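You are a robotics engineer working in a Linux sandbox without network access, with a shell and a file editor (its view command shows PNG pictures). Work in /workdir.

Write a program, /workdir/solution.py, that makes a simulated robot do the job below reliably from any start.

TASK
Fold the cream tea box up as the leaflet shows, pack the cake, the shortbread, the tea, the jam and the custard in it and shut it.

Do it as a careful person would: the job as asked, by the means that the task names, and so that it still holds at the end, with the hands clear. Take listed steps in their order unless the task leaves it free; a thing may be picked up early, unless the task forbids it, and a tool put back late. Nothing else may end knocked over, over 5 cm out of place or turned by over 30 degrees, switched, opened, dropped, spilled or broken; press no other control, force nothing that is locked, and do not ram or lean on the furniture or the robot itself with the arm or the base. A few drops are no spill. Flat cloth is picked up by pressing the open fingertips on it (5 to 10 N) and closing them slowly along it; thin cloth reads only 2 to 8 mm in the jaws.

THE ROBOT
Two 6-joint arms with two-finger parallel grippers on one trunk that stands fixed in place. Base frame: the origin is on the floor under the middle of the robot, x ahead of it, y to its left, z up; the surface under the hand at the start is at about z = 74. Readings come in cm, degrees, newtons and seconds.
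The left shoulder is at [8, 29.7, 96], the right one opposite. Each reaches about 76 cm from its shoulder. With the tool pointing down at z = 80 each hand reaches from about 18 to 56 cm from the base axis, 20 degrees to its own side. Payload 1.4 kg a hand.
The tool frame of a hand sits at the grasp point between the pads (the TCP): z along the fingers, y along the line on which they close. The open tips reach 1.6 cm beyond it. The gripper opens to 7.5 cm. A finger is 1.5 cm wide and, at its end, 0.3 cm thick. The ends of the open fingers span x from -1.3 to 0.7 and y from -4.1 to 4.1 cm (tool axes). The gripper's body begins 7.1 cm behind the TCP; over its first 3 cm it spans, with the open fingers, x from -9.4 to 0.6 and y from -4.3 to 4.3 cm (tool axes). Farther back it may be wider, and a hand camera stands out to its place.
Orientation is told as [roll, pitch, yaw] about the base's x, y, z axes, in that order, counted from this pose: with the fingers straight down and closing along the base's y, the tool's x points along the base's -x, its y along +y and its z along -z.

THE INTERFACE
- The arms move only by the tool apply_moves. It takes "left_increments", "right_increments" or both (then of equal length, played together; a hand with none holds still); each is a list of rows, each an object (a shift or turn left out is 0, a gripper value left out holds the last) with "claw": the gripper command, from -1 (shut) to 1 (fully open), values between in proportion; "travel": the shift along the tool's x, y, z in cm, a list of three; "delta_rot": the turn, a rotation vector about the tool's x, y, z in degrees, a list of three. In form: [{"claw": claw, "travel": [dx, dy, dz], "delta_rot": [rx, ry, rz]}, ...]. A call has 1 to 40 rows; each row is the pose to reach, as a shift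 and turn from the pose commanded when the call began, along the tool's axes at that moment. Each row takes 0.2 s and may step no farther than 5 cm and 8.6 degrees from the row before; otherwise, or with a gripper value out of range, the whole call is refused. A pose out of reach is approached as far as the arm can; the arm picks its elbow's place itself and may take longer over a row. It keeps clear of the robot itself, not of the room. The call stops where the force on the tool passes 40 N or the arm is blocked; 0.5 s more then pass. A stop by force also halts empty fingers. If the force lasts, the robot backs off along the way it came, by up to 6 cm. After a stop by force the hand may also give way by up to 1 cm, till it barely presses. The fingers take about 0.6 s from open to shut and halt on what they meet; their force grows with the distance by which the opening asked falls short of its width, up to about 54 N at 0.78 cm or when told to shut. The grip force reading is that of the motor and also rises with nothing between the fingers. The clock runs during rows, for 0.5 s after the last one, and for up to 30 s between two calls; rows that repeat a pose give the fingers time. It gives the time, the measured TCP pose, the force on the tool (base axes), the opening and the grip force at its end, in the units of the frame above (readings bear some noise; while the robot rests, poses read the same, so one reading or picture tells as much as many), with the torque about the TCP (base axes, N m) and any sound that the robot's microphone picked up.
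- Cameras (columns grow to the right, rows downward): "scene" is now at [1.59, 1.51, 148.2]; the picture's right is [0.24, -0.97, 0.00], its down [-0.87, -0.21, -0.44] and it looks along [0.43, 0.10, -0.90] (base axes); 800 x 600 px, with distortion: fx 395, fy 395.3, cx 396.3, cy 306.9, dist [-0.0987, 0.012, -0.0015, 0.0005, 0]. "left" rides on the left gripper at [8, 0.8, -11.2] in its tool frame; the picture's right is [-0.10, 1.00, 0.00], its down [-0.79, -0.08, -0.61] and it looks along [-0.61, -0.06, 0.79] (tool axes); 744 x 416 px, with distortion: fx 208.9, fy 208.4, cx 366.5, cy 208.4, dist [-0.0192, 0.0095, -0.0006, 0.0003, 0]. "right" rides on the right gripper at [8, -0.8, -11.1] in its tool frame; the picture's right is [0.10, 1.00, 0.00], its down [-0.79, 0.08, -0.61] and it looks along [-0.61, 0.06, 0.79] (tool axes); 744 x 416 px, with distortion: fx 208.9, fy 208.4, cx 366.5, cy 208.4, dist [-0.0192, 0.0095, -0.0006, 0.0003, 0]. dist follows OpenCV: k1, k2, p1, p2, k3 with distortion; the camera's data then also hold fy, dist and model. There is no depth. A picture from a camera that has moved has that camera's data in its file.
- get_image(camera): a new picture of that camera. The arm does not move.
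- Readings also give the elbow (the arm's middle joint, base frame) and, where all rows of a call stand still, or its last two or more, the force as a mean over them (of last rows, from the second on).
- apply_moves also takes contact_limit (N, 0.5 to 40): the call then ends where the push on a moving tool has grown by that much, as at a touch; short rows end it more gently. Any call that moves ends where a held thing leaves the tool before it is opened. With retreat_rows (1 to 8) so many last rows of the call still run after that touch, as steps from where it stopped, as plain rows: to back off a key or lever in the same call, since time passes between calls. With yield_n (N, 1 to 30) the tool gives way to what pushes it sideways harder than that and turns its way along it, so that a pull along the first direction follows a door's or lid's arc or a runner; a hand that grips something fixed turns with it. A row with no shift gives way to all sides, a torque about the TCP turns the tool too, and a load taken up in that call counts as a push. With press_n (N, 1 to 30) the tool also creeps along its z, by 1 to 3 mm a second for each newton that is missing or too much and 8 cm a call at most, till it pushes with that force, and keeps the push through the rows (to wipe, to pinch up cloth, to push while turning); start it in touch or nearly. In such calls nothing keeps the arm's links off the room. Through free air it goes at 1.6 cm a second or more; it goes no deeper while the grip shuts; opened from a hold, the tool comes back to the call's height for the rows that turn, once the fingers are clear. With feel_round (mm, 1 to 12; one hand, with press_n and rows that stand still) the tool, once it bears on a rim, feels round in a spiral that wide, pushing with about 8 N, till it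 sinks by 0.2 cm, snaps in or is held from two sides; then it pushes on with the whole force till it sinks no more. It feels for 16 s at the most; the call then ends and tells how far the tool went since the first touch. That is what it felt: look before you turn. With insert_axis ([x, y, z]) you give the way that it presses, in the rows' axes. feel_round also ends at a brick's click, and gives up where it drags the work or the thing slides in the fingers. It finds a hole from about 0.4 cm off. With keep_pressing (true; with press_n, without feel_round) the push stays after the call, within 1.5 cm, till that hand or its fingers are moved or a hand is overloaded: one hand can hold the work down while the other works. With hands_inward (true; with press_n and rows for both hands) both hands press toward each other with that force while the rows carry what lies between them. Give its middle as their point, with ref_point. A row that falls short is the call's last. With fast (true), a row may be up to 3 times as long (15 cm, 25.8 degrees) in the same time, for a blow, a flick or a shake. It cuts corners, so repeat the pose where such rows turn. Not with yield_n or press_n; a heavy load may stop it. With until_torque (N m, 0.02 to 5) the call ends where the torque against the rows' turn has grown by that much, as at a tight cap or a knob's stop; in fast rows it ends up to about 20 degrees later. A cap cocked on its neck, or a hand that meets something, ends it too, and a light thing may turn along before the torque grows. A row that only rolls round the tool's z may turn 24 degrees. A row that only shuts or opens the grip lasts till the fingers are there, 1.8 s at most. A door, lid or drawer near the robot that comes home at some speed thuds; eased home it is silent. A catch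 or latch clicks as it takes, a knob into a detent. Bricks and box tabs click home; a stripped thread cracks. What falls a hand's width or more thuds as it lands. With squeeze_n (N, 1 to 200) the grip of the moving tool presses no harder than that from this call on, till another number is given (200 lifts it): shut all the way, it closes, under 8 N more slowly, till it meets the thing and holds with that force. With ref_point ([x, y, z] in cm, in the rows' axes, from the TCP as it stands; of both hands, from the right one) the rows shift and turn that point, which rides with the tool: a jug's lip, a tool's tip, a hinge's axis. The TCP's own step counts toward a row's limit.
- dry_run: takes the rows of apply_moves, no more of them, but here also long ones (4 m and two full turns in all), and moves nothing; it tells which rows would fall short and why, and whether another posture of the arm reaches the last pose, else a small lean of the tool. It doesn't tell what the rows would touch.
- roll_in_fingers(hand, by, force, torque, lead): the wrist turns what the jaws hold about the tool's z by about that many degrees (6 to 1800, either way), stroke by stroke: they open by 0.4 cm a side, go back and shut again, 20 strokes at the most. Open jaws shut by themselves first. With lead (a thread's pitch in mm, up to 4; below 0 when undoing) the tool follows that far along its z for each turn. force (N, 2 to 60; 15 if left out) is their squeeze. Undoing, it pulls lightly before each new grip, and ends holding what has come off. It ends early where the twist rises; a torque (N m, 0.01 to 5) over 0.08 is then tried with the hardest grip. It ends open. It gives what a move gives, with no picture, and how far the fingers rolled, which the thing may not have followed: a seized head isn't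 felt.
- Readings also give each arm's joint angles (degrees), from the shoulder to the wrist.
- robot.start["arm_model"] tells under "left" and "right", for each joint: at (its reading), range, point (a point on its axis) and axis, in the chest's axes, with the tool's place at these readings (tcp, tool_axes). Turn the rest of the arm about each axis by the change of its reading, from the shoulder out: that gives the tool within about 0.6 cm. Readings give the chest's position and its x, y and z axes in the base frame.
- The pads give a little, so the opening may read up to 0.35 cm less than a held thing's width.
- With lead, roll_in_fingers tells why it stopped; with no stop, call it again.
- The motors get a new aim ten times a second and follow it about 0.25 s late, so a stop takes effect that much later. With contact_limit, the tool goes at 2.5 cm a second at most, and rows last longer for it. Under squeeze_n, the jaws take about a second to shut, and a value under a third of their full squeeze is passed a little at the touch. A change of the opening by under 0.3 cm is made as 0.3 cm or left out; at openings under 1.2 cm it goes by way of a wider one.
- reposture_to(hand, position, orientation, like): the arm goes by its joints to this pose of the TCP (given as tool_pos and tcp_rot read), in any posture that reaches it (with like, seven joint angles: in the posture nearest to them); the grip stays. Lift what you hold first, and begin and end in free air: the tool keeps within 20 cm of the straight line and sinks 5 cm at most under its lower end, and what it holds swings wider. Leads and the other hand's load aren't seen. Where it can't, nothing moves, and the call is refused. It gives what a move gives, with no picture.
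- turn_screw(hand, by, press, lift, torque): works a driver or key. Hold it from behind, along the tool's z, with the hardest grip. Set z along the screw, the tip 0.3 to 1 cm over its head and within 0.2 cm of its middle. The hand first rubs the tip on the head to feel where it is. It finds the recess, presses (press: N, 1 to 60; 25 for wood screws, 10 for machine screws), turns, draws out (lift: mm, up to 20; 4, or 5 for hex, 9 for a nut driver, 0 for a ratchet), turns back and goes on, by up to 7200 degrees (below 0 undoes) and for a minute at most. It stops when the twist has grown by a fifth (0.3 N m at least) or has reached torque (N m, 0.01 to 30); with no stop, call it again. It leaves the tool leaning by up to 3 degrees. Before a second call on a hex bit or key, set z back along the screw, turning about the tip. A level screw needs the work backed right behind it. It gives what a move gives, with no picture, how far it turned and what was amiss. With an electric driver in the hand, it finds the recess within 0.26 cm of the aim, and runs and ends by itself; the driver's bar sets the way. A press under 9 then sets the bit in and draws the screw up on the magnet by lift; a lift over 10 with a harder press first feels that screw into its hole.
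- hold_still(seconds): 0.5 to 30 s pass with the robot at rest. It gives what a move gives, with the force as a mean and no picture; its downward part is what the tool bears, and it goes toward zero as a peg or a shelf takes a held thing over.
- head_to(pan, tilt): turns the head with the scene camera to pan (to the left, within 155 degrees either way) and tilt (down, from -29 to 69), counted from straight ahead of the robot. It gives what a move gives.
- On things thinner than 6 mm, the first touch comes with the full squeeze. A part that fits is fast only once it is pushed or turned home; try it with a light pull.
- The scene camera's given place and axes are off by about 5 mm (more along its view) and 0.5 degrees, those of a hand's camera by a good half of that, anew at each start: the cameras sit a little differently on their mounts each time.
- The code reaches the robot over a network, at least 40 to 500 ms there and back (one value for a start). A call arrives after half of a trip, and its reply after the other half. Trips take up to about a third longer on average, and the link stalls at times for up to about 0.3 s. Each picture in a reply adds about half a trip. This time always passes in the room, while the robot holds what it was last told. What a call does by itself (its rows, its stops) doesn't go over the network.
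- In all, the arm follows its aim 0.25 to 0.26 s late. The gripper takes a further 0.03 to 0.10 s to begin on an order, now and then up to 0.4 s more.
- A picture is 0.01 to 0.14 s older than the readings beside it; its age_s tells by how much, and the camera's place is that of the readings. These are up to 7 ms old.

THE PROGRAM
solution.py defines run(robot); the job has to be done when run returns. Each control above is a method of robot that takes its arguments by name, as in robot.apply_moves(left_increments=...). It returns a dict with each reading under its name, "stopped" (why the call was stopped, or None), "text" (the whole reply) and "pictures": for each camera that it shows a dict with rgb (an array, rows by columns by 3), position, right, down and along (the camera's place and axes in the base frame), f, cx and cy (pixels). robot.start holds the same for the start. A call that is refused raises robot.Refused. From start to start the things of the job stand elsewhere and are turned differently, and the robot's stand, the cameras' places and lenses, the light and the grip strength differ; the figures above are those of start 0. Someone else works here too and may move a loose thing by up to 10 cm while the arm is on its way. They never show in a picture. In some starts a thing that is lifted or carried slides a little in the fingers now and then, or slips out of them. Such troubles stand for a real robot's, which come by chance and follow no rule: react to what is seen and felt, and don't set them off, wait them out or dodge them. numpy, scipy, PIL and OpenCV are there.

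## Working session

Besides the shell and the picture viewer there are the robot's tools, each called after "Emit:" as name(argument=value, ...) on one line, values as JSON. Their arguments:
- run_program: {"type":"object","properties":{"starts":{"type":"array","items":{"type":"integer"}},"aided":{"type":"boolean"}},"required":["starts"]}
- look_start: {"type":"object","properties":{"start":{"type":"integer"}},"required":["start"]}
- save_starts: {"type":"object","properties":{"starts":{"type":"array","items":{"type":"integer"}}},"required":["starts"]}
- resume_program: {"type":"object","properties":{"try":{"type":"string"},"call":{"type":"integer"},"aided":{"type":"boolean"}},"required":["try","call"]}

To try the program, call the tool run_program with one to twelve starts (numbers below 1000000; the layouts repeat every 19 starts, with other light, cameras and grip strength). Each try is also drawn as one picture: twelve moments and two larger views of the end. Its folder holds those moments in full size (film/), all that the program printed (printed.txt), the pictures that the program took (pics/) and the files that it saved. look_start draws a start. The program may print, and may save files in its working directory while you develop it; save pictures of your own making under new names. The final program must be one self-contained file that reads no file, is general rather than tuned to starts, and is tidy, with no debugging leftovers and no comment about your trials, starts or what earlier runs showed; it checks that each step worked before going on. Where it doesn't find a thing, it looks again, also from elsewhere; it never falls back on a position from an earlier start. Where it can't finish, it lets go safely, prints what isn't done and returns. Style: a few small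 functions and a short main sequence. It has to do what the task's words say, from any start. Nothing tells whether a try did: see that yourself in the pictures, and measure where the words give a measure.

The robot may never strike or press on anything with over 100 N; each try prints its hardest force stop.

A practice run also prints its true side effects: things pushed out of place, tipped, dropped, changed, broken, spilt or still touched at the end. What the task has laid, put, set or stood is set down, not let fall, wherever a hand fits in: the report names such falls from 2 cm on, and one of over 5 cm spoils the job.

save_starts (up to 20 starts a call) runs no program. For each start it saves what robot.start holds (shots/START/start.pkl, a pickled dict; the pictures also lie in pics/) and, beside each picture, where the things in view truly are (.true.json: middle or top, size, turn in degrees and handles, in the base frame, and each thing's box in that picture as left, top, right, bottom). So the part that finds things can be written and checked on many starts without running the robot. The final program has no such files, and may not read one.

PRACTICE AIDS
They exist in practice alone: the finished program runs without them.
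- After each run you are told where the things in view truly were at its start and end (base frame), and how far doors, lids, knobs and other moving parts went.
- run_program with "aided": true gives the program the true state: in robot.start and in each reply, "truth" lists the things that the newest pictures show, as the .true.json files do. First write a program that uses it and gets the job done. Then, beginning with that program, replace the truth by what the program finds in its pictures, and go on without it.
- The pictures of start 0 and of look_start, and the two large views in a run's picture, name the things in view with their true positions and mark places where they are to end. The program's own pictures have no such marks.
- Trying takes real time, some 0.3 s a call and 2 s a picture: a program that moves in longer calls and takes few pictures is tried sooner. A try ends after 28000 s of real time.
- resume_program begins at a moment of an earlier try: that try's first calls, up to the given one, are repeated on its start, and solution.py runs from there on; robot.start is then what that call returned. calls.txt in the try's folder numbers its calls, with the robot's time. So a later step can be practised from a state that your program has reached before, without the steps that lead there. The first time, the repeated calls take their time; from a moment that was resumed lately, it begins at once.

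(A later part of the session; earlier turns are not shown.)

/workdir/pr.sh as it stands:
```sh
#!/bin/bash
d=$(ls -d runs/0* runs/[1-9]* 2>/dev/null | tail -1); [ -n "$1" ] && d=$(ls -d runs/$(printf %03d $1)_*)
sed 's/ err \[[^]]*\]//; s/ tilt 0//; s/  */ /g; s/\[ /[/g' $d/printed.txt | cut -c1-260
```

```bash
cd /workdir && ./pr.sh | head -9 | cut -c1-190
```

```text
ready l aim [-0. 20.6 0.5] tips [-0.1 20.7 0.5] F [-4.5 -0.5 1.5] w 0.0 39.3 | 153 [38.1 -10.5 -3. ] top:13 inner:-1 LS:72 LFE:84 LBE:95 RS:73 RFE:81 RBE:95
under l aim [-0. 18. 0.5] tips [0.1 18.9 0.3] F [-2.4 6.1 2.9] w 0.0 39.6 | 154 [38.1 -10.5 -3. ] top:13 inner:-0 LS:72 LFE:84 LBE:95 RS:73 RFE:81 RBE:95
up l aim [-0. 14.4 6.4] tips [0.3 14.7 6. ] F [1.1 2.6 -3.5] w 0.0 39.1 | 155 [38.1 -10.5 -3. ] front:21 top:40 inner:11 LS:72 LFE:84 LBE:95 RS:73 RFE:81 RBE:95
up l aim [-0. 8.2 9. ] tips [-0.1 7.5 9.7] F [-5.2 5. 0.2] w 0.0 40.1 | 156 [38.1 -10.5 -3. ] front:75 top:32 inner:8 LS:72 LFE:84 LBE:95 RS:73 RFE:84 RBE:95
over l aim [-0. 6.7 9.2] tips [-0.2 6.2 9.6] F [-4.9 5.7 1.1] w 0.0 39.4 | 157 [38.1 -10.5 -3. ] front:83 top:31 inner:7 LS:71 LFE:87 LBE:95 RS:72 RFE:87 RBE:95
over l aim [-0. 5.5 8.6] tips [-0.2 5.3 9.2] F [-5.8 5.9 1.2] w 0.0 39.8 | 158 [38.1 -10.5 -3. ] front:90 top:30 inner:6 LS:71 LFE:98 LBE:95 RS:72 RFE:97 RBE:95
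over l aim [-0. 4.6 7.6] tips [-0.1 4. 8.2] F [-6.1 6.1 2.6] w 0.0 39.4 | 159 [38.1 -10.5 -3. ] front:95 top:38 inner:10 LS:72 LFE:109 LBE:95 RS:73 RFE:108 RBE:95
over l aim [-0. 4.2 6.7] tips [-0.2 3.8 7.6] F [-6.6 6.9 4.2] w 0.0 39.6 | 160 [38.1 -10.5 -3. ] front:95 top:41 inner:12 LS:73 LFE:112 LBE:95 RS:74 RFE:111 RBE:95
open l aim [-0. 7.4 6.9] tips [0.2 9.7 6.9] [0.2 3.6 7. ] F [5.7 -6.2 4.7] w 6.03 0.4 | 161 [38.1 -10.5 -3. ] front:96 top:49 inner:14 LS:74 LFE:119 LBE:95 RS:74 RFE:119 RBE:95
```

```bash
cd /workdir; ls; ls ex src runs | head -100; wc -l src/*.py
```

```text
an1.py
an2.py
an3.py
an4.py
an5.py
an6.py
build.py
col.py
dv.py
ex
fake.py
flat.py
geo0.py
kin.py
lib0.py
lib1.py
lib2.py
lib3.py
m.py
ov.py
pics
pr.sh
runs
sheet.py
shots
solution.py
src
start0
t1.py
t2.py
t3.py
t4.py
t5.py
t6.py
t7.py
t8.py
tips0.py
track.log
v
ex:
e1.py
e2.py
e3.py
e4.py
e5.py
e6.py
e7.py
e8.py
e9.py

runs:
002_start6
003_start6
004_start12
005_start12
006_start12
007_start12
008_start12
009_start12
010_start12
011_start12
012_start12
013_start12
014_start12
015_start12
016_start12
017_start9
018_start9
019_start9
020_start9
021_start9
022_start9
023_start9
024_start9
025_start9
026_start9
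027_start9
028_start9
029_start9
030_start9

src:
a_geo.py
b_see.py
c_move.py
d_prep.py
dbg.py
dev.py
e_fold.py
  203 src/a_geo.py
  318 src/b_see.py
  187 src/c_move.py
   44 src/d_prep.py
   12 src/dbg.py
   86 src/dev.py
  153 src/e_fold.py
 1003 total
```

```bash
cd /workdir; cat src/a_geo.py src/b_see.py
```

```text
"""Folds the cream tea box, packs it and shuts it.

Lengths are in cm. The box's own frame has its origin on the table under the middle of the
floor panel, with X toward the box's left side, Y toward its front wall and Z up.
"""
import itertools
from typing import NamedTuple

import cv2
import numpy as np
from scipy.spatial.transform import Rotation

TABLE = 74.0
CARD = 0.3
X_AXIS, Y_AXIS, Z_AXIS = np.eye(3)


class GiveUp(Exception):
    """A step can't be done."""


# ---------------------------------------------------------------- geometry

def unit(v):
    v = np.asarray(v, float)
    return v / np.linalg.norm(v, axis=-1, keepdims=True)


def turn(rotvec):
    """The rotation matrix of a rotation vector in radians."""
    angle = np.sqrt(rotvec[0] ** 2 + rotvec[1] ** 2 + rotvec[2] ** 2)
    if angle < 1e-9:
        return np.eye(3)
    x, y, z = np.asarray(rotvec) / angle
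    k = np.array([[0, -z, y], [z, 0, -x], [-y, x, 0]])
    return np.eye(3) + np.sin(angle) * k + (1 - np.cos(angle)) * k @ k


def spin(axis, degrees):
    return turn(np.asarray(axis, float) * np.radians(degrees))


def rotvec_of(matrix):
    return Rotation.from_matrix(matrix).as_rotvec()


def frame(z, x):
    """Tool axes with the fingers along z and the camera's side as near to x as can be."""
    z = unit(z)
    x = unit(x - z * np.dot(x, z))
    return np.c_[x, np.cross(z, x), z]


def tool_axes(roll_pitch_yaw):
    return Rotation.from_euler('xyz', roll_pitch_yaw, degrees=True).as_matrix() @ np.diag([-1., 1, -1])


class Chain:
    """One arm's kinematics."""
    JOINTS = [0, 1, 3, 4, 5, 6]

    def __init__(self, start, side):
        model, chest = start['arm_model'][side], np.round(start['chest position'], 1)
        self.home = np.radians(model['at'])[self.JOINTS]
        self.low, self.high = np.radians(model['range'])[self.JOINTS].T
        self.points = np.array(model['point'])[self.JOINTS] + chest
        self.axes = unit(np.array(model['axis'])[self.JOINTS])
        self.tcp = np.array(model['tcp']) + chest
        self.tool = Rotation.from_matrix(np.array(model['tool_axes']).T).as_matrix()

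    def forward(self, q):
        """The TCP, the tool's axes, and a point on and the axis of each joint."""
        rot, shift, points, axes = np.eye(3), np.zeros(3), [], []
        for point, axis, angle in zip(self.points, self.axes, q - self.home):
            points.append(rot @ point + shift)
            axes.append(rot @ axis)
            rot = rot @ turn(axis * angle)
            shift = points[-1] - rot @ point
        return rot @ self.tcp + shift, rot @ self.tool, np.array(points), np.array(axes)

    def guess(self, pos, rot):
        """Joint angles from which to seek a pose."""
        out = pos - rot @ [4.4, 0, 18] - self.points[0]
        q = np.r_[np.arctan2(out[1], out[0]) * self.axes[0, 2], np.radians([30, 70, 80, 90, 0])]
        _, tool, _, axes = self.forward(q)
        q[5] = np.arctan2(np.cross(tool[:, 0], rot[:, 0]) @ axes[5], tool[:, 0] @ rot[:, 0])
        return q

    def inverse(self, pos, rot, q, error):
        """The joint angles near q for a pose of the TCP, and by how much they miss it."""
        for _ in range(40):
            tcp, tool, points, axes = self.forward(q)
            miss = np.r_[pos - tcp, 20 * rotvec_of(rot @ tool.T)]
            if np.abs(miss).max() < 0.005:
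                break
            jac = np.c_[np.cross(axes, tcp - points), 20 * axes].T
            step = np.linalg.solve(jac.T @ jac + 0.05 * np.eye(6), jac.T @ miss)
            q = np.clip(q + step * min(1, 0.4 / np.abs(step).max()), self.low + error, self.high + error)
        return q, np.abs(miss).max()


def block(xs, ys, zs):
    return np.array([(x, y, z) for x in xs for y in ys for z in zs], float)


def hand_shape(opening):
    """The corners of the hand's convex parts, in tool axes."""
    parts = []
    for sign in (1, -1):
        blade = np.vstack([block((-0.6, 0.6), (0, 0.3), [1.6]), block((-3.4, 0.6), (0, 1.4), [-1.6]),
                           block((-5.6, 0.6), (0, 2.6), [-3.8]), block((-5.6, 0.6), (0, 3.0), [-5.5])])
        root = np.vstack([block((-9.4, 0.6), (0, 3.6), (-7.1, -5.4)), block([-5.6], (0, 2.6), [-3.8])])
        parts += [(part + [0, opening / 2, 0]) * [1, sign, 1] for part in (blade, root)]
    return parts + [block((-9.4, 0.6), (-4.3, 4.3), (-10.1, -7.1)), block((-7.6, -1.4), (-3, 3), (-20, -10.1)),
                    block((-1.4, 10), (-2.2, 2.2), (-14.2, -10.6))]


# ---------------------------------------------------------------- the blank

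def both_halves(half):
    return half + [(-x, y) for x, y in half[::-1]]


def blank_panels():
    """For each panel: its parent, a point on its crease, the way out from there, its outline."""
    panels = {
        'floor': (None, (0, 0), (0, 0), both_halves([(9.65, -8.15), (9.65, 8.15)])),
        'front': ('floor', (0, 8.15), (0, 1), both_halves([(9.65, 8.15), (9.7, 13.46)])),
        'top': ('front', (0, 13.46), (0, 1), both_halves([(9.4, 13.46), (9.4, 14.13)])),
        'inner': ('top', (0, 14.13), (0, 1), both_halves(
            [(9.35, 14.13), (9.1, 19.1), (6.9, 19.1), (6.8, 19.4), (3.6, 19.4), (3.5, 19.1)])),
        'back': ('floor', (0, -8.15), (0, -1), both_halves([(9.6, -8.15), (9.6, -13.46)])),
        'lid': ('back', (0, -13.46), (0, -1), both_halves([(9.2, -13.46), (9.2, -28.76)])),
        'flap': ('lid', (0, -28.76), (0, -1), both_halves([(8.75, -28.76), (7.55, -33.25)]))}
    side = [(9.65, -7.82), (14.97, -7.82), (14.97, 7.82), (9.65, 7.82)]
    ear = [(9.95, 7.82), (14.8, 7.82), (14.8, 11.9), (13.75, 13.65), (9.95, 13.65)]
    wing = [(9.2, -14.1), (10.2, -14.4), (11.2, -15.2), (12.4, -16.7), (13.7, -19.1), (13.7, -26.4), (9.2, -28.1)]
    for s, name in ((1, 'left'), (-1, 'right')):
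        panels[name + ' side'] = ('floor', (s * 9.65, 0), (s, 0), np.array(side) * [s, 1])
        panels[name + ' front ear'] = (name + ' side', (0, 7.82), (0, 1), np.array(ear) * [s, 1])
        panels[name + ' back ear'] = (name + ' side', (0, -7.82), (0, -1), np.array(ear) * [s, -1])
        panels[name + ' wing'] = ('lid', (s * 9.2, 0), (s, 0), np.array(wing) * [s, 1])
    return panels


class Blank:
    """The card as hinged panels, with the edges and lines that a camera can see on it."""
    PANELS = blank_panels()
    NAMES = list(PANELS)
    SCALE, CORNER = 20, np.array([-18, -36])

    def __init__(self):
        self.labels = np.full((58 * self.SCALE, 36 * self.SCALE), -1, np.int16)
        self.moved_by = np.eye(len(self.NAMES), dtype=bool)
        edges = []
        lines = [(0, (s * 3.7, 7.45), (s * 7.0, 7.45)) for s in (1, -1)]
        for i, (parent, point, out, outline) in enumerate(self.PANELS.values()):
            outline = np.array(outline, float)
            cv2.fillPoly(self.labels, [np.int32((outline - self.CORNER) * self.SCALE)], i)
            edges += [(i, a, b) for a, b in zip(outline, np.roll(outline, -1, 0))]
            if parent:
                self.moved_by[i] |= self.moved_by[self.NAMES.index(parent)]
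                if self.NAMES[i] not in ('top', 'inner'):
                    lines.append((i, *outline[np.abs((outline - point) @ out) < 0.01]))
        samples = [(i, is_line, *point, *unit(np.subtract(b, a)))
                   for is_line, group in enumerate((edges, lines)) for i, a, b in group
                   for point in self.along(np.array(a), np.array(b))]
        samples = np.array(samples)
        self.panel, self.is_line = samples[:, 0].astype(int), samples[:, 1] > 0
        self.point, self.tangent = (np.c_[samples[:, k:k + 2], np.zeros(len(samples))] for k in (2, 4))

    @staticmethod
    def along(a, b):
        count = int(np.linalg.norm(b - a) / 0.7)
        return [a + (b - a) * (k + 0.5) / count for k in range(count)]

    def place(self, pose, angles):
        """Each panel's rotation and shift from the flat drawing, and its crease's point and axis."""
        rots, shifts = [turn(Z_AXIS * pose[2])], [np.array([pose[0], pose[1], TABLE + CARD / 2])]
        pivots, axes = [shifts[0]], [Z_AXIS]
        for (parent, point, out, _), angle in zip(list(self.PANELS.values())[1:], angles):
            k, point, axis = self.NAMES.index(parent), np.array([*point, 0]), np.array([out[1], -out[0], 0])
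            pivots.append(rots[k] @ point + shifts[k])
            axes.append(rots[k] @ axis)
            rots.append(rots[k] @ turn(axis * angle))
            shifts.append(pivots[-1] - rots[-1] @ point)
        return np.array(rots), np.array(shifts), np.array(pivots), np.array(axes)

    def label_at(self, flat):
        cells = np.clip((flat - self.CORNER) * self.SCALE, 0, np.array(self.labels.shape[::-1]) - 1).astype(int)
        return self.labels[cells[..., 1], cells[..., 0]]

    def cast(self, rots, shifts, eye, rays):
        """The first panel on each ray (-1 for none), and how far away it is."""
        starts = np.einsum('pji,pj->pi', rots, eye - shifts)[:, None]
        rays = rays @ rots
        far = -starts[..., 2] / np.where(np.abs(rays[..., 2]) < 1e-6, 1e-6, rays[..., 2])
        labels = self.label_at(starts[..., :2] + rays[..., :2] * far[..., None])
        far[(labels != np.arange(len(rots))[:, None]) | (far < 0)] = np.inf
        return np.where(np.isfinite(far.min(0)), far.argmin(0), -1), far.min(0)


BLANK = Blank()


# ---------------------------------------------------------------- cameras

class Camera:
    """A picture with its camera's lens and place."""

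    def __init__(self, picture):
        self.rgb = picture['rgb']
        self.smooth = cv2.GaussianBlur(self.rgb.astype(np.float32), (0, 0), 0.6) + 4
        self.lens = np.array([[picture['f'], 0, picture['cx']], [0, picture['fy'], picture['cy']], [0, 0, 1]])
        self.dist = np.array(picture['dist'], float)
        self.eye = np.array(picture['position'], float)
        self.rot = Rotation.from_matrix(np.c_[picture['right'], picture['down'], picture['along']]).as_matrix()

    def project(self, points):
        """Pixels of points; those far outside the view get -1000."""
        local = (points - self.eye) @ self.rot
        x, y = (local[..., k] / np.maximum(local[..., 2], 0.01) for k in (0, 1))
        (k1, k2, p1, p2, _), r2 = self.dist, x * x + y * y
        gain = 1 + k1 * r2 + k2 * r2 * r2
        uv = np.stack([x * gain + 2 * p1 * x * y + p2 * (r2 + 2 * x * x),
                       y * gain + 2 * p2 * x * y + p1 * (r2 + 2 * y * y)], -1)
        uv = uv * np.diag(self.lens)[:2] + self.lens[:2, 2]
        return np.where((r2 < 1.5 * (self.lens[0, 2] ** 2 + self.lens[1, 2] ** 2) / self.lens[0, 0] ** 2)[..., None],
                        uv, -1000)

    def rays(self, uv):
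        flat = cv2.undistortPoints(np.asarray(uv, float).reshape(-1, 1, 2), self.lens, self.dist)[:, 0]
        return unit(np.c_[flat, np.ones(len(flat))]) @ self.rot.T

    def sample(self, image, uv, outside=0):
        uv = uv.astype(np.float32)
        return cv2.remap(image, uv[..., 0], uv[..., 1], cv2.INTER_LINEAR, borderValue=(outside,) * 3)

    def outline(self, corners):
        """The convex hull in the picture of the part of a convex body that is in view."""
        middle = corners.mean(0)
        points = np.vstack([corners + (other - corners) * k for other in (middle, corners[::-1]) for k in (0, .25, .5)])
        uv = self.project(points)
        uv = uv[uv[:, 0] > -999]
        return cv2.convexHull(np.int32(uv)) if len(uv) > 2 else None


def window_mean(values, low, high):
    """Along axis 1, for each index, the mean of the values from low to high after it."""
    sums = np.cumsum(values, 1)
    index = np.arange(values.shape[1])
    last = values.shape[1] - 1
    return (sums[:, np.clip(index + high, 0, last)] - sums[:, np.clip(index + low - 1, 0, last)]) / (high - low + 1)


class Edges:
    """The box's edges as one camera should see them, and where they are found in its picture."""
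    OUTLINE, FOLD, LINE = range(3)

    def __init__(self, camera, free, placed):
        self.camera, self.free = camera, free
        rots, shifts = placed[:2]
        rot = rots[BLANK.panel]
        points = np.einsum('nij,nj->ni', rot, BLANK.point) + shifts[BLANK.panel]
        tangent, normal = np.einsum('nij,nj->ni', rot, BLANK.tangent), rot[:, :, 2]
        sight, distance = unit(points - camera.eye), np.linalg.norm(points - camera.eye, axis=1)
        across = unit(np.cross(sight, tangent))
        aside = across * (3 * distance / camera.lens[0, 0] + 0.1)[:, None]
        (left, left_far), (right, right_far), (_, far) = (
            BLANK.cast(rots, shifts, camera.eye, unit(points + k * aside - camera.eye)) for k in (-1, 1, 0))
        flip = (right == BLANK.panel) & (left != BLANK.panel) | (left < 0)
        across[flip] *= -1
        inside, outside = np.where(flip, right, left), np.where(flip, left, right)
        bend = np.abs((rots[inside, :, 2] * rots[outside, :, 2]).sum(1))
        facing = -(sight * normal).sum(1)
        self.kind = np.where(BLANK.is_line, self.LINE, np.where(outside < 0, self.OUTLINE, self.FOLD))
        good = np.choose(self.kind, [inside >= 0, bend < 0.85, (outside >= 0) & (bend > 0.97) & (facing > 0.3)])
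        good &= (far > distance - 0.5) & (np.minimum(left_far, right_far) > distance - 2.5)
        face = np.choose(self.kind, [np.sign((across * normal).sum(1)), np.sign(facing), np.sign(facing)])
        points = points + normal * face[:, None] * CARD / 2
        uv = camera.project(points)
        along = camera.project(points + 0.01 * tangent) - uv
        good &= (camera.sample(free, uv[None])[0] > 0.99) & (np.linalg.norm(along, axis=1) > 0.01)
        self.kind, self.panel, self.points, self.uv = self.kind[good], BLANK.panel[good], points[good], uv[good]
        self.along = along[good] * 100
        self.normal = unit(self.along[:, ::-1] * [1, -1])
        slopes = np.stack([((camera.project(self.points + 0.01 * axis) - self.uv) * self.normal).sum(1) * 100
                           for axis in np.eye(3)], 1)
        sign = np.sign((slopes * across[good]).sum(1))[:, None]
        self.normal, self.slopes = self.normal * sign, slopes * sign
        self.scale = np.linalg.norm(np.cross(self.slopes, normal[good]), axis=1)

    def scores(self, reach):
        """Offsets across each edge in pixels, and how well the picture shows that edge there."""
        offsets = np.arange(-reach - 7, reach + 7.1, 0.5)
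        uv = self.uv[:, None] + offsets[None, :, None] * self.normal[:, None]
        colour = sum(self.camera.sample(self.camera.smooth, uv + k * self.along[:, None], 1)
                     for k in (-0.2, 0, 0.2)) / 3
        free = self.camera.sample(self.free, uv)
        light, tint = colour[..., 2], np.log(colour[..., 0] / colour[..., 2])
        before, after = window_mean(light, -4, -1), window_mean(light, 1, 4)
        step = (before - after) / np.maximum(window_mean(light, -8, 8), 5)
        wood = window_mean(tint, 2, 6) - window_mean(tint, -6, -2)
        outline = step * np.clip(wood / 0.2, 0.15, 1) / 0.25
        valleys = []
        for half in (2, 4):
            core = np.maximum(window_mean(light, -half // 2, half // 2), 5)
            sides = np.stack([window_mean(light, -3 * half, -2 * half), window_mean(light, 2 * half, 3 * half)])
            valleys.append((0.7 * sides.min(0) + 0.3 * sides.max(0)) / core - 1)
        line = np.where(self.scale[:, None] > 9, valleys[1], valleys[0]) / 0.03
        score = np.choose(self.kind[:, None], [outline, np.abs(step) / 0.08, line])
        score[window_mean(free, -6, 6) < 0.99] = 0
        return offsets[14:-14], score[:, 14:-14]

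    def search(self, reach):
        """For each edge its offset in pixels, found within its own reach, and the trust in that."""
        offsets, score = self.scores(int(reach.max()) + 1)
        peak = (score >= np.roll(score, 1, 1)) & (score >= np.roll(score, -1, 1))
        peak &= np.abs(offsets) <= reach[:, None]
        merit = peak * np.minimum(score, 3 + 0.05 * score) * np.exp(-(offsets / reach[:, None]) ** 2)
        rows, best = np.arange(len(score)), np.clip(merit.argmax(1), 1, len(offsets) - 2)
        low, mid, high = (score[rows, best + k] for k in (-1, 0, 1))
        found = offsets[best] + 0.25 * np.clip((high - low) / np.maximum(2 * mid - low - high, 1e-6), -1, 1)
        trust = np.clip(mid - 0.6, 0, 1) * peak[rows, best] * np.choose(self.kind, [1, 0.25, 0.4])
        return found, trust * ((self.kind == self.OUTLINE) | (reach < 12))


# ---------------------------------------------------------------- what is known of the scene

class Belief:
    """A Kalman filter over the box's place, its creases, the cameras' mounts and the joints' errors."""
    POSE, ANGLES, HEAD = slice(0, 3), slice(3, 17), slice(17, 23)
    MOUNT = {'left': slice(23, 29), 'right': slice(29, 35)}
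    OFFSET = {'left': slice(35, 41), 'right': slice(41, 47)}
    PLAY = {'left': slice(47, 53), 'right': slice(53, 59)}
    PLAY_SPREAD = np.radians([0.15, 0.15, 0.2, 0.4, 0.4, 0.4])

    def __init__(self, start):
        self.chains = {side: Chain(start, side) for side in ('left', 'right')}
        self.x = np.zeros(59)
        spread = np.r_[20, 20, 1, [0.003] * 14, 0.5, 0.5, 0.8, [0.009] * 3, [0.3, 0.3, 0.5, .005, .005, .005] * 2,
                       np.radians([1.2, 1.2, 1.5, 2.5, 2.5, 2] * 2), self.PLAY_SPREAD, self.PLAY_SPREAD]
        self.cov = np.diag(spread ** 2)
        self.readings, self.joints = start, {}
        self.note(start)

    def note(self, reply):
        """Takes in new readings. What was known of a joint's play fades as that joint turns."""
        self.readings = reply
        for side in self.chains:
            q = np.radians(reply[side + '_joint angles'])[Chain.JOINTS]
            keep = np.exp(-np.linalg.norm(q - self.joints.get(side, q)) / 0.6)
            part, self.joints[side] = self.PLAY[side], q
            self.x[part] *= keep
            self.cov[part] *= keep
            self.cov[:, part] *= keep
            self.cov[part, part] += np.diag(self.PLAY_SPREAD ** 2 * (1 - keep ** 2))

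    def loosen(self, index, spread):
        index = np.arange(len(self.x))[index]
        self.cov[index, index] += np.square(spread)

    def joint_error(self, side):
        return self.x[self.OFFSET[side]] + self.x[self.PLAY[side]]

    def arm(self, side):
        return self.chains[side].forward(self.joints[side] + self.joint_error(side))

    def placed(self):
        return BLANK.place(self.x[self.POSE], self.x[self.ANGLES])

    def box(self):
        """The box frame's origin and axes."""
        return np.array([self.x[0], self.x[1], TABLE]), turn(Z_AXIS * self.x[2])

    def angle(self, name):
        return np.degrees(self.x[2 + BLANK.NAMES.index(name)])

    def expect(self, name, degrees, spread):
        k = 2 + BLANK.NAMES.index(name)
        self.x[k], self.cov[k], self.cov[:, k] = np.radians(degrees), 0, 0
        self.cov[k, k] = np.radians(spread) ** 2

    def view(self, name, picture):
        """The camera of a picture, put where it is believed to be, with a mask of what the arms leave free."""
        camera = Camera(picture)
        camera.name, camera.told = name, (camera.eye, camera.rot)
        if name != 'scene':
            tcp, tool = np.array(self.readings[name + '_tool_pos']), tool_axes(self.readings[name + '_tcp_rot'])
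            camera.told = tool.T @ (camera.eye - tcp), tool.T @ camera.rot
        self.seat(camera)
        covered = np.zeros(camera.rgb.shape[:2], np.uint8)
        for side in self.chains:
            tcp, tool, joints, _ = self.arm(side)
            parts = [part @ tool.T + tcp for part in hand_shape(self.readings[side + '_opening'])]
            if side == name:
                parts.pop()
            else:
                ball = 4.6 * unit(block(*[(-1, 1)] * 3))
                ball = np.vstack([ball, 4.6 * np.eye(3), -4.6 * np.eye(3)]) * 1.2
                parts += [np.vstack([joints[a] + ball, joints[b] + ball]) for a, b in ((1, 2), (2, 3), (3, 4), (4, 5))]
            for hull in map(camera.outline, parts):
                if hull is not None:
                    cv2.fillConvexPoly(covered, hull, 1)
        camera.free = 1 - cv2.dilate(covered, np.ones((5, 5), np.uint8)).astype(np.float32)
        return camera

    def seat(self, camera):
        eye, rot = camera.told
        mount = self.x[self.HEAD if camera.name == 'scene' else self.MOUNT[camera.name]]
        camera.eye, camera.rot = eye + rot @ mount[:3], rot @ turn(mount[3:])
        if camera.name != 'scene':
            tcp, tool = self.arm(camera.name)[:2]
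            camera.eye, camera.rot = tcp + tool @ camera.eye, tool @ camera.rot

    def camera_jacobian(self, camera, points, slopes):
        """How fixed points' places in the picture (along the slopes) change with the state."""
        jac = np.zeros((len(points), len(self.x)))
        mount = self.HEAD if camera.name == 'scene' else self.MOUNT[camera.name]
        jac[:, mount] = -np.c_[slopes @ camera.rot, np.cross(points - camera.eye, slopes) @ camera.rot]
        if camera.name != 'scene':
            _, _, joints, axes = self.arm(camera.name)
            about = -(np.cross(points[:, None] - joints, slopes[:, None]) * axes).sum(2)
            jac[:, self.OFFSET[camera.name]] = jac[:, self.PLAY[camera.name]] = about
        return jac

    def edge_jacobian(self, edges, placed):
        jac = self.camera_jacobian(edges.camera, edges.points, edges.slopes)
        about = (np.cross(edges.points[:, None] - placed[2], edges.slopes[:, None]) * placed[3]).sum(2)
        jac[:, :2], jac[:, 2:17] = edges.slopes[:, :2], about * BLANK.moved_by[edges.panel]
        return jac

    def fit(self, cameras):
        """Fits the state to pictures. Returns the share of the box's outline that was found."""
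        prior, information, cov = self.x.copy(), np.linalg.inv(self.cov), self.cov
        for shrink in (1, 0.8, 0.5, 0.3, 0.15, 0.07, 0):
            placed, rows = self.placed(), []
            for camera in cameras:
                self.seat(camera)
                edges = Edges(camera, camera.free, placed)
                if len(edges.kind):
                    jac = self.edge_jacobian(edges, placed)
                    reach = 3 + shrink * np.minimum(2.5 * np.sqrt(((jac @ self.cov) * jac).sum(1)), 40)
                    rows.append((jac, reach, *edges.search(reach), edges.kind))
            if not rows:
                return 0
            jac, reach, found, trust, kind = (np.concatenate(part) for part in zip(*rows))
            step = np.zeros(len(prior))
            for width in (2, 1, 0.5, 0.3, 0.2, 0.2):
                weight = trust / (1 + ((found - jac @ step) / (width * reach + 0.3)) ** 2) ** 2 / 1.2 ** 2
                cov = np.linalg.inv(information + jac.T @ (jac * weight[:, None]))
                step = cov @ (jac.T @ (weight * found) - information @ (self.x - prior))
            self.x += step
        self.cov = (cov + cov.T) / 2
        for camera in cameras:
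            self.seat(camera)
        hit = (trust > 0.3) & (np.abs(found - jac @ step) < 1.5)
        return hit[kind == Edges.OUTLINE].mean() if (kind == Edges.OUTLINE).any() else 0

    def fit_fingertips(self, camera):
        """Fits a hand camera's mount to where it sees its own open fingertips against the card."""
        tcp, tool = self.arm(camera.name)[:2]
        for sign in (1, -1):
            self.seat(camera)
            point = tcp + tool @ (FINGERTIP_MARK * [1, sign, 1])
            uv = camera.project(point)
            seen = fingertip_pixel(camera, uv)
            if seen is None:
                continue
            slopes = np.stack([camera.project(point + 0.01 * axis) - uv for axis in np.eye(3)], 1) * 100
            jac = self.camera_jacobian(camera, np.array([point, point]), slopes)
            jac[:, self.OFFSET[camera.name]] = jac[:, self.PLAY[camera.name]] = 0
            gain = self.cov @ jac.T @ np.linalg.inv(jac @ self.cov @ jac.T + 0.6 ** 2 * np.eye(2))
            self.x += gain @ (seen - uv)
            self.cov = self.cov - gain @ jac @ self.cov


FINGERTIP_MARK = np.array([0.45, 3.93, 1.35])


def fingertip_pixel(camera, near):
    """The middle of the last 20 square pixels of a dark fingertip, if it stands against an even, light ground."""
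    u, v = np.round(near).astype(int)
    patch = camera.smooth[v - 18:v + 19, u - 20:u + 21, 1]
    dark, ground = np.percentile(patch, 3), np.median(patch[:20])
    if np.percentile(patch[:6], 5) < max(2 * dark, 0.8 * ground):
        return None
    cover = np.clip(((ground - patch) / (ground - dark) - 0.3) / 0.4, 0, 1)
    blobs = cv2.connectedComponents((cover > 0).astype(np.uint8))[1]
    cover *= blobs == blobs[-1, patch[-1].argmin()]
    area = cover.sum(1)
    cover *= np.clip((20 - np.cumsum(area) + area) / np.maximum(area, 1e-6), 0, 1)[:, None]
    rows, columns = np.mgrid[v - 18:v + 19, u - 20:u + 21]
    return np.array([(cover * columns).sum(), (cover * rows).sum()]) / cover.sum()


def table_map(camera, image, cell, height=TABLE + CARD):
    """A picture redrawn from above: rows run along the base's x from 0, columns along its y from -70."""
    x, y = np.mgrid[0:90:cell, -70:70:cell]
    return camera.sample(image, camera.project(np.stack([x, y, np.full(x.shape, height)], -1)))


def find_blank(camera):
    """The flat blank's place and turn, and how well it matches (up to 1)."""
    cell = 0.5
    colour, free = table_map(camera, camera.smooth, cell) + 1, table_map(camera, camera.free, cell)
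    tint, light = np.log(colour[..., 0] / colour[..., 2]), np.log(colour[..., 2])
    brown = np.percentile(tint[free > 0.5], 88)
    dark = np.median(light[(tint > brown - 0.15) & (free > 0.5)])
    wood, card = tint > brown - 0.3, (tint < brown - 0.4) & (light > dark + 0.6)
    evidence = np.pad((card * 1.0 - wood) * free, 72).astype(np.float32)
    offsets, best = np.stack(np.mgrid[-72:73, -72:73], -1) * cell, (0, None)
    for degrees in range(-180, 180, 3):
        shape = (BLANK.label_at(offsets @ spin(Z_AXIS, degrees)[:2, :2]) >= 0).astype(np.uint8)
        rim, core = (op(shape, np.ones((7, 7), np.uint8)) for op in (cv2.dilate, cv2.erode))
        pattern = (2.0 * shape - rim - 0.8 * core).astype(np.float32)
        match = cv2.matchTemplate(evidence, pattern, cv2.TM_CCORR) / np.abs(pattern).sum()
        row, column = np.unravel_index(match.argmax(), match.shape)
        if match.max() > best[0]:
            best = match.max(), np.array([row * cell, column * cell - 70, np.radians(degrees)])
    return best[::-1]
```

```bash
cd /workdir; cat src/c_move.py src/d_prep.py
```

```text
# ---------------------------------------------------------------- motion

OPEN, TIP, DOWN = 7.5, np.array([0, 0, 1.6]), -Z_AXIS


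class Way(NamedTuple):
    """A waypoint: the tool's point `on` is to be at `point`, and to push with `force` there."""
    point: np.ndarray
    axes: np.ndarray
    opening: float = 0
    on: np.ndarray = TIP
    force: np.ndarray = np.zeros(3)

    def tcp(self):
        return self.point - self.axes @ self.on

    def shifted(self, shift):
        return self._replace(point=self.point + shift)

    def pressing(self, newtons):
        return self._replace(force=-newtons * Z_AXIS)


class Hand:
    """Turns waypoints into rows, allowing for the joints' errors, friction and softness."""
    STIFFNESS = np.array([8000, 8000, 8000, 1800, 1600, 1600])
    FRICTION = np.radians([0.28, 1.05, 0.75, 0.7, 0.65, 0.62])

    def __init__(self, belief, side):
        self.belief, self.side, self.chain = belief, side, belief.chains[side]
        self.opening, self.sag, self.trim = OPEN, np.zeros(6), np.zeros(6)
        self.restart()

    def restart(self):
        """Goes on from the measured pose, which the robot now takes as the commanded one."""
        self.sent = self.reading('tool_pos'), tool_axes(self.reading('tcp_rot'))
        self.aim = self.command = self.belief.joints[self.side]
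        self.drag, self.torque = np.zeros(6), np.zeros(6)

    def reading(self, name):
        return np.array(self.belief.readings[f'{self.side}_{name}'])

    def where(self, on=TIP):
        tcp, tool = self.belief.arm(self.side)[:2]
        return tcp + tool @ on

    def outward(self, point):
        return unit((point - self.chain.points[0]) * [1, 1, 0])

    def aimed(self):
        """The waypoint at which the hand is meant to be now."""
        tcp, tool = self.chain.forward(self.aim + self.belief.joint_error(self.side))[:2]
        return Way(tcp + tool @ TIP, tool, self.opening)

    def solve(self, way, near=None):
        """The joint readings for a waypoint, or None where it is out of reach."""
        error = self.belief.joint_error(self.side)
        seed = self.chain.guess(way.tcp(), way.axes) if near is None else near + error
        q, miss = self.chain.inverse(way.tcp(), way.axes, seed, error)
        return q - error if miss < 0.3 else None

    def leaned(self, way):
        """A waypoint with the fingers leaning away from the shoulder by as much as the arm's reach demands."""
        out = self.outward(way.point)
        for lean in np.arange(0, 56, 2):
            leaning = way._replace(axes=spin(np.cross(DOWN, out), lean) @ way.axes)
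            if self.solve(leaning.shifted(1.5 * out)) is not None:
                return leaning
        raise GiveUp(f'the {self.side} hand cannot reach {way.point.round()}')

    def step(self, q, torque, opening, pace):
        """Rows that take the arm to the joint readings q, loaded with a torque."""
        self.drag = np.clip(self.drag + (q - self.aim) / 0.003, -1, 1)
        command = q + self.sag + self.trim + self.drag * self.FRICTION + torque / self.STIFFNESS
        command = np.clip(command, self.chain.low, self.chain.high)
        for count in itertools.count(1):
            shares = np.linspace(0, 1, count + 1)
            poses = [self.chain.forward(self.command + k * (command - self.command))[:2] for k in shares]
            if all(np.linalg.norm(b[0] - a[0]) < pace and np.trace(a[1].T @ b[1]) > 1 + 2 * np.cos(0.14)
                   for a, b in zip(poses, poses[1:])):
                break
        rows = [(*pose, self.opening + k * (opening - self.opening)) for pose, k in zip(poses[1:], shares[1:])]
        self.aim, self.command, self.torque, self.opening = q, command, torque, opening
        return rows

    def rows(self, ways, pace=2.5):
        """Rows along straight lines through waypoints, each of about `pace` cm at the most."""
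        rows = []
        for way in map(self.leaned, ways):
            now, torque = self.aimed(), self.torque
            start, swing = now.tcp() + now.axes @ way.on, rotvec_of(now.axes.T @ way.axes)
            count = int(max(np.linalg.norm(way.point - start) / pace, np.linalg.norm(swing) / 0.1,
                            abs(way.opening - now.opening) / 1.5)) + 1
            for k in np.arange(1, count + 1) / count:
                between = way._replace(point=start + k * (way.point - start), axes=now.axes @ turn(swing * k))
                q = self.solve(between, self.aim)
                if q is None:
                    raise GiveUp(f'the {self.side} hand cannot reach {way.point.round()}')
                joints, axes = self.chain.forward(q + self.belief.joint_error(self.side))[2:]
                load = (np.cross(between.point - joints, way.force) * axes).sum(1)
                rows += self.step(q, torque + k * (load - torque), now.opening + k * (way.opening - now.opening), 4.5)
        return rows

    def raised(self, way, height):
        """A waypoint lifted to a height over the table, and drawn in as far as the reach demands."""
        high = way.pressing(0).shifted(Z_AXIS * max(0, TABLE + height - way.point[2]))
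        for pull in range(20):
            if self.solve(high.shifted((1.5 - pull) * self.outward(way.point))) is not None:
                return high.shifted(-pull * self.outward(way.point))
        raise GiveUp(f'the {self.side} hand cannot reach {way.point.round()}')

    def travel(self, way, height):
        """Rows that rise to a height, swing across and come down to a waypoint."""
        self.trim, way = np.zeros(6), self.leaned(way)
        rows = self.rows([self.raised(self.aimed(), height)], 3.5)
        return rows + self.step(self.solve(self.raised(way, height)), np.zeros(6), way.opening, 4.5) + self.rows([way])

    def correct(self):
        """Lets the next rows take out what the hand is off its aim. Returns by how many cm it is off."""
        off, joints = np.linalg.norm(self.aimed().point - self.where()), self.belief.joints[self.side]
        error = self.aim - joints
        self.trim = np.clip(self.trim + error * np.where(error * self.drag > 0, 0.9, 0.4), -0.03, 0.03)
        self.aim = joints
        return off

    def increments(self, rows):
        pos, rot = self.sent
        return [{'claw': float(np.clip(2 * opening / OPEN - 1, -1, 1)), 'travel': (rot.T @ (p - pos)).tolist(),
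                 'delta_rot': np.degrees(rotvec_of(rot.T @ r)).tolist()} for p, r, opening in rows]


class Rig:
    """The robot with both hands and all that is known of the scene."""

    def __init__(self, robot):
        self.robot, self.belief = robot, Belief(robot.start)
        self.left, self.right = Hand(self.belief, 'left'), Hand(self.belief, 'right')

    def play(self, plans, **options):
        """Plays each hand's rows together. False if the robot stopped early."""
        length = max(map(len, plans.values()))
        plans = {hand: rows + rows[-1:] * (length - len(rows)) for hand, rows in plans.items()}
        for first in range(0, length, 40):
            part = {hand: rows[first:first + 40] for hand, rows in plans.items()}
            reply = self.robot.apply_moves(**{hand.side + '_increments': hand.increments(rows)
                                              for hand, rows in part.items()}, **options)
            self.belief.note(reply)
            for hand, rows in part.items():
                hand.sent = rows[-1][:2]
            if reply['stopped'] or 'out of reach' in reply['text']:
                self.left.restart()
                self.right.restart()
                return False
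        return True

    def move(self, hand, ways, pace=2.5, rest=0, **options):
        rows = hand.rows(ways, pace)
        return self.play({hand: rows + rows[-1:] * rest}, **options)

    def go(self, hand, way, height=9):
        """Travels through free air, and learns there how far the joints sag."""
        self.play({hand: hand.travel(way, height)})
        hand.sag += 0.25 * np.clip(hand.aim - self.belief.joints[hand.side], -0.02, 0.02)

    def settle(self, hand, way, within=0.25):
        """Brings the hand to a waypoint nearby, correcting until it is there."""
        for _ in range(4):
            if np.linalg.norm(way.point - hand.where(way.on)) < within:
                break
            hand.correct()
            self.move(hand, [way], 1)

    def trace(self, hand, ways, each=2, pace=1.5):
        """Follows waypoints closely, correcting after every few."""
        for first in range(0, len(ways), each):
            hand.correct()
            self.move(hand, ways[first:first + each], pace)

    def picture(self, name):
        return self.belief.view(name, self.robot.get_image(camera=name)['pictures'][name])

    def spot(self, x, y, z=0):
        """A point given in the box's frame."""
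        origin, axes = self.belief.box()
        return origin + axes @ [x, y, z]


# ---------------------------------------------------------------- getting ready

PARK = {'left': Way(np.array([25, 45, 98]), frame(DOWN, -X_AXIS), OPEN),
        'right': Way(np.array([22, -48, 98]), frame(DOWN, -X_AXIS), OPEN)}


def resync(rig, hand):
    """Gives a hand in free air a pose outright, so that the rows count from a pose that is known."""
    position, orientation = hand.reading('tool_pos') + Z_AXIS, hand.reading('tcp_rot')
    rig.belief.note(rig.robot.reposture_to(hand=hand.side, position=position.tolist(), orientation=orientation.tolist()))
    hand.restart()
    hand.sent = position, tool_axes(orientation)


def park(rig, *hands):
    rig.play({hand: hand.travel(PARK[hand.side], 18) for hand in hands})


def leaning(hand, point, camera=None, opening=0):
    """A waypoint with the fingers as nearly upright as the arm's reach allows, and the camera toward a given side."""
    return hand.leaned(Way(point, frame(DOWN, -hand.outward(point) if camera is None else camera), opening))


def find_box(rig):
    """Parks the arms and finds the blank with the head camera."""
    for hand in (rig.left, rig.right):
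        resync(rig, hand)
    park(rig, rig.left, rig.right)
    camera = rig.picture('scene')
    pose, match = find_blank(camera)
    rig.belief.x[Belief.POSE] = pose
    rig.belief.cov[Belief.POSE, Belief.POSE] = np.diag([1.2, 1.2, 0.04]) ** 2
    print('scene', match, rig.belief.fit([camera]))


def calibrate(rig, hand, views):
    """Learns an arm's errors from its camera's pictures of the flat blank."""
    for x, y, z, heading in views:
        point = rig.spot(x, y, z)
        rig.go(hand, leaning(hand, point, spin(Z_AXIS, heading) @ -hand.outward(point), OPEN), z)
        camera = rig.picture(hand.side)
        print('view', rig.belief.fit([camera]), np.degrees(rig.belief.joint_error(hand.side)), rig.belief.x[:3])
```

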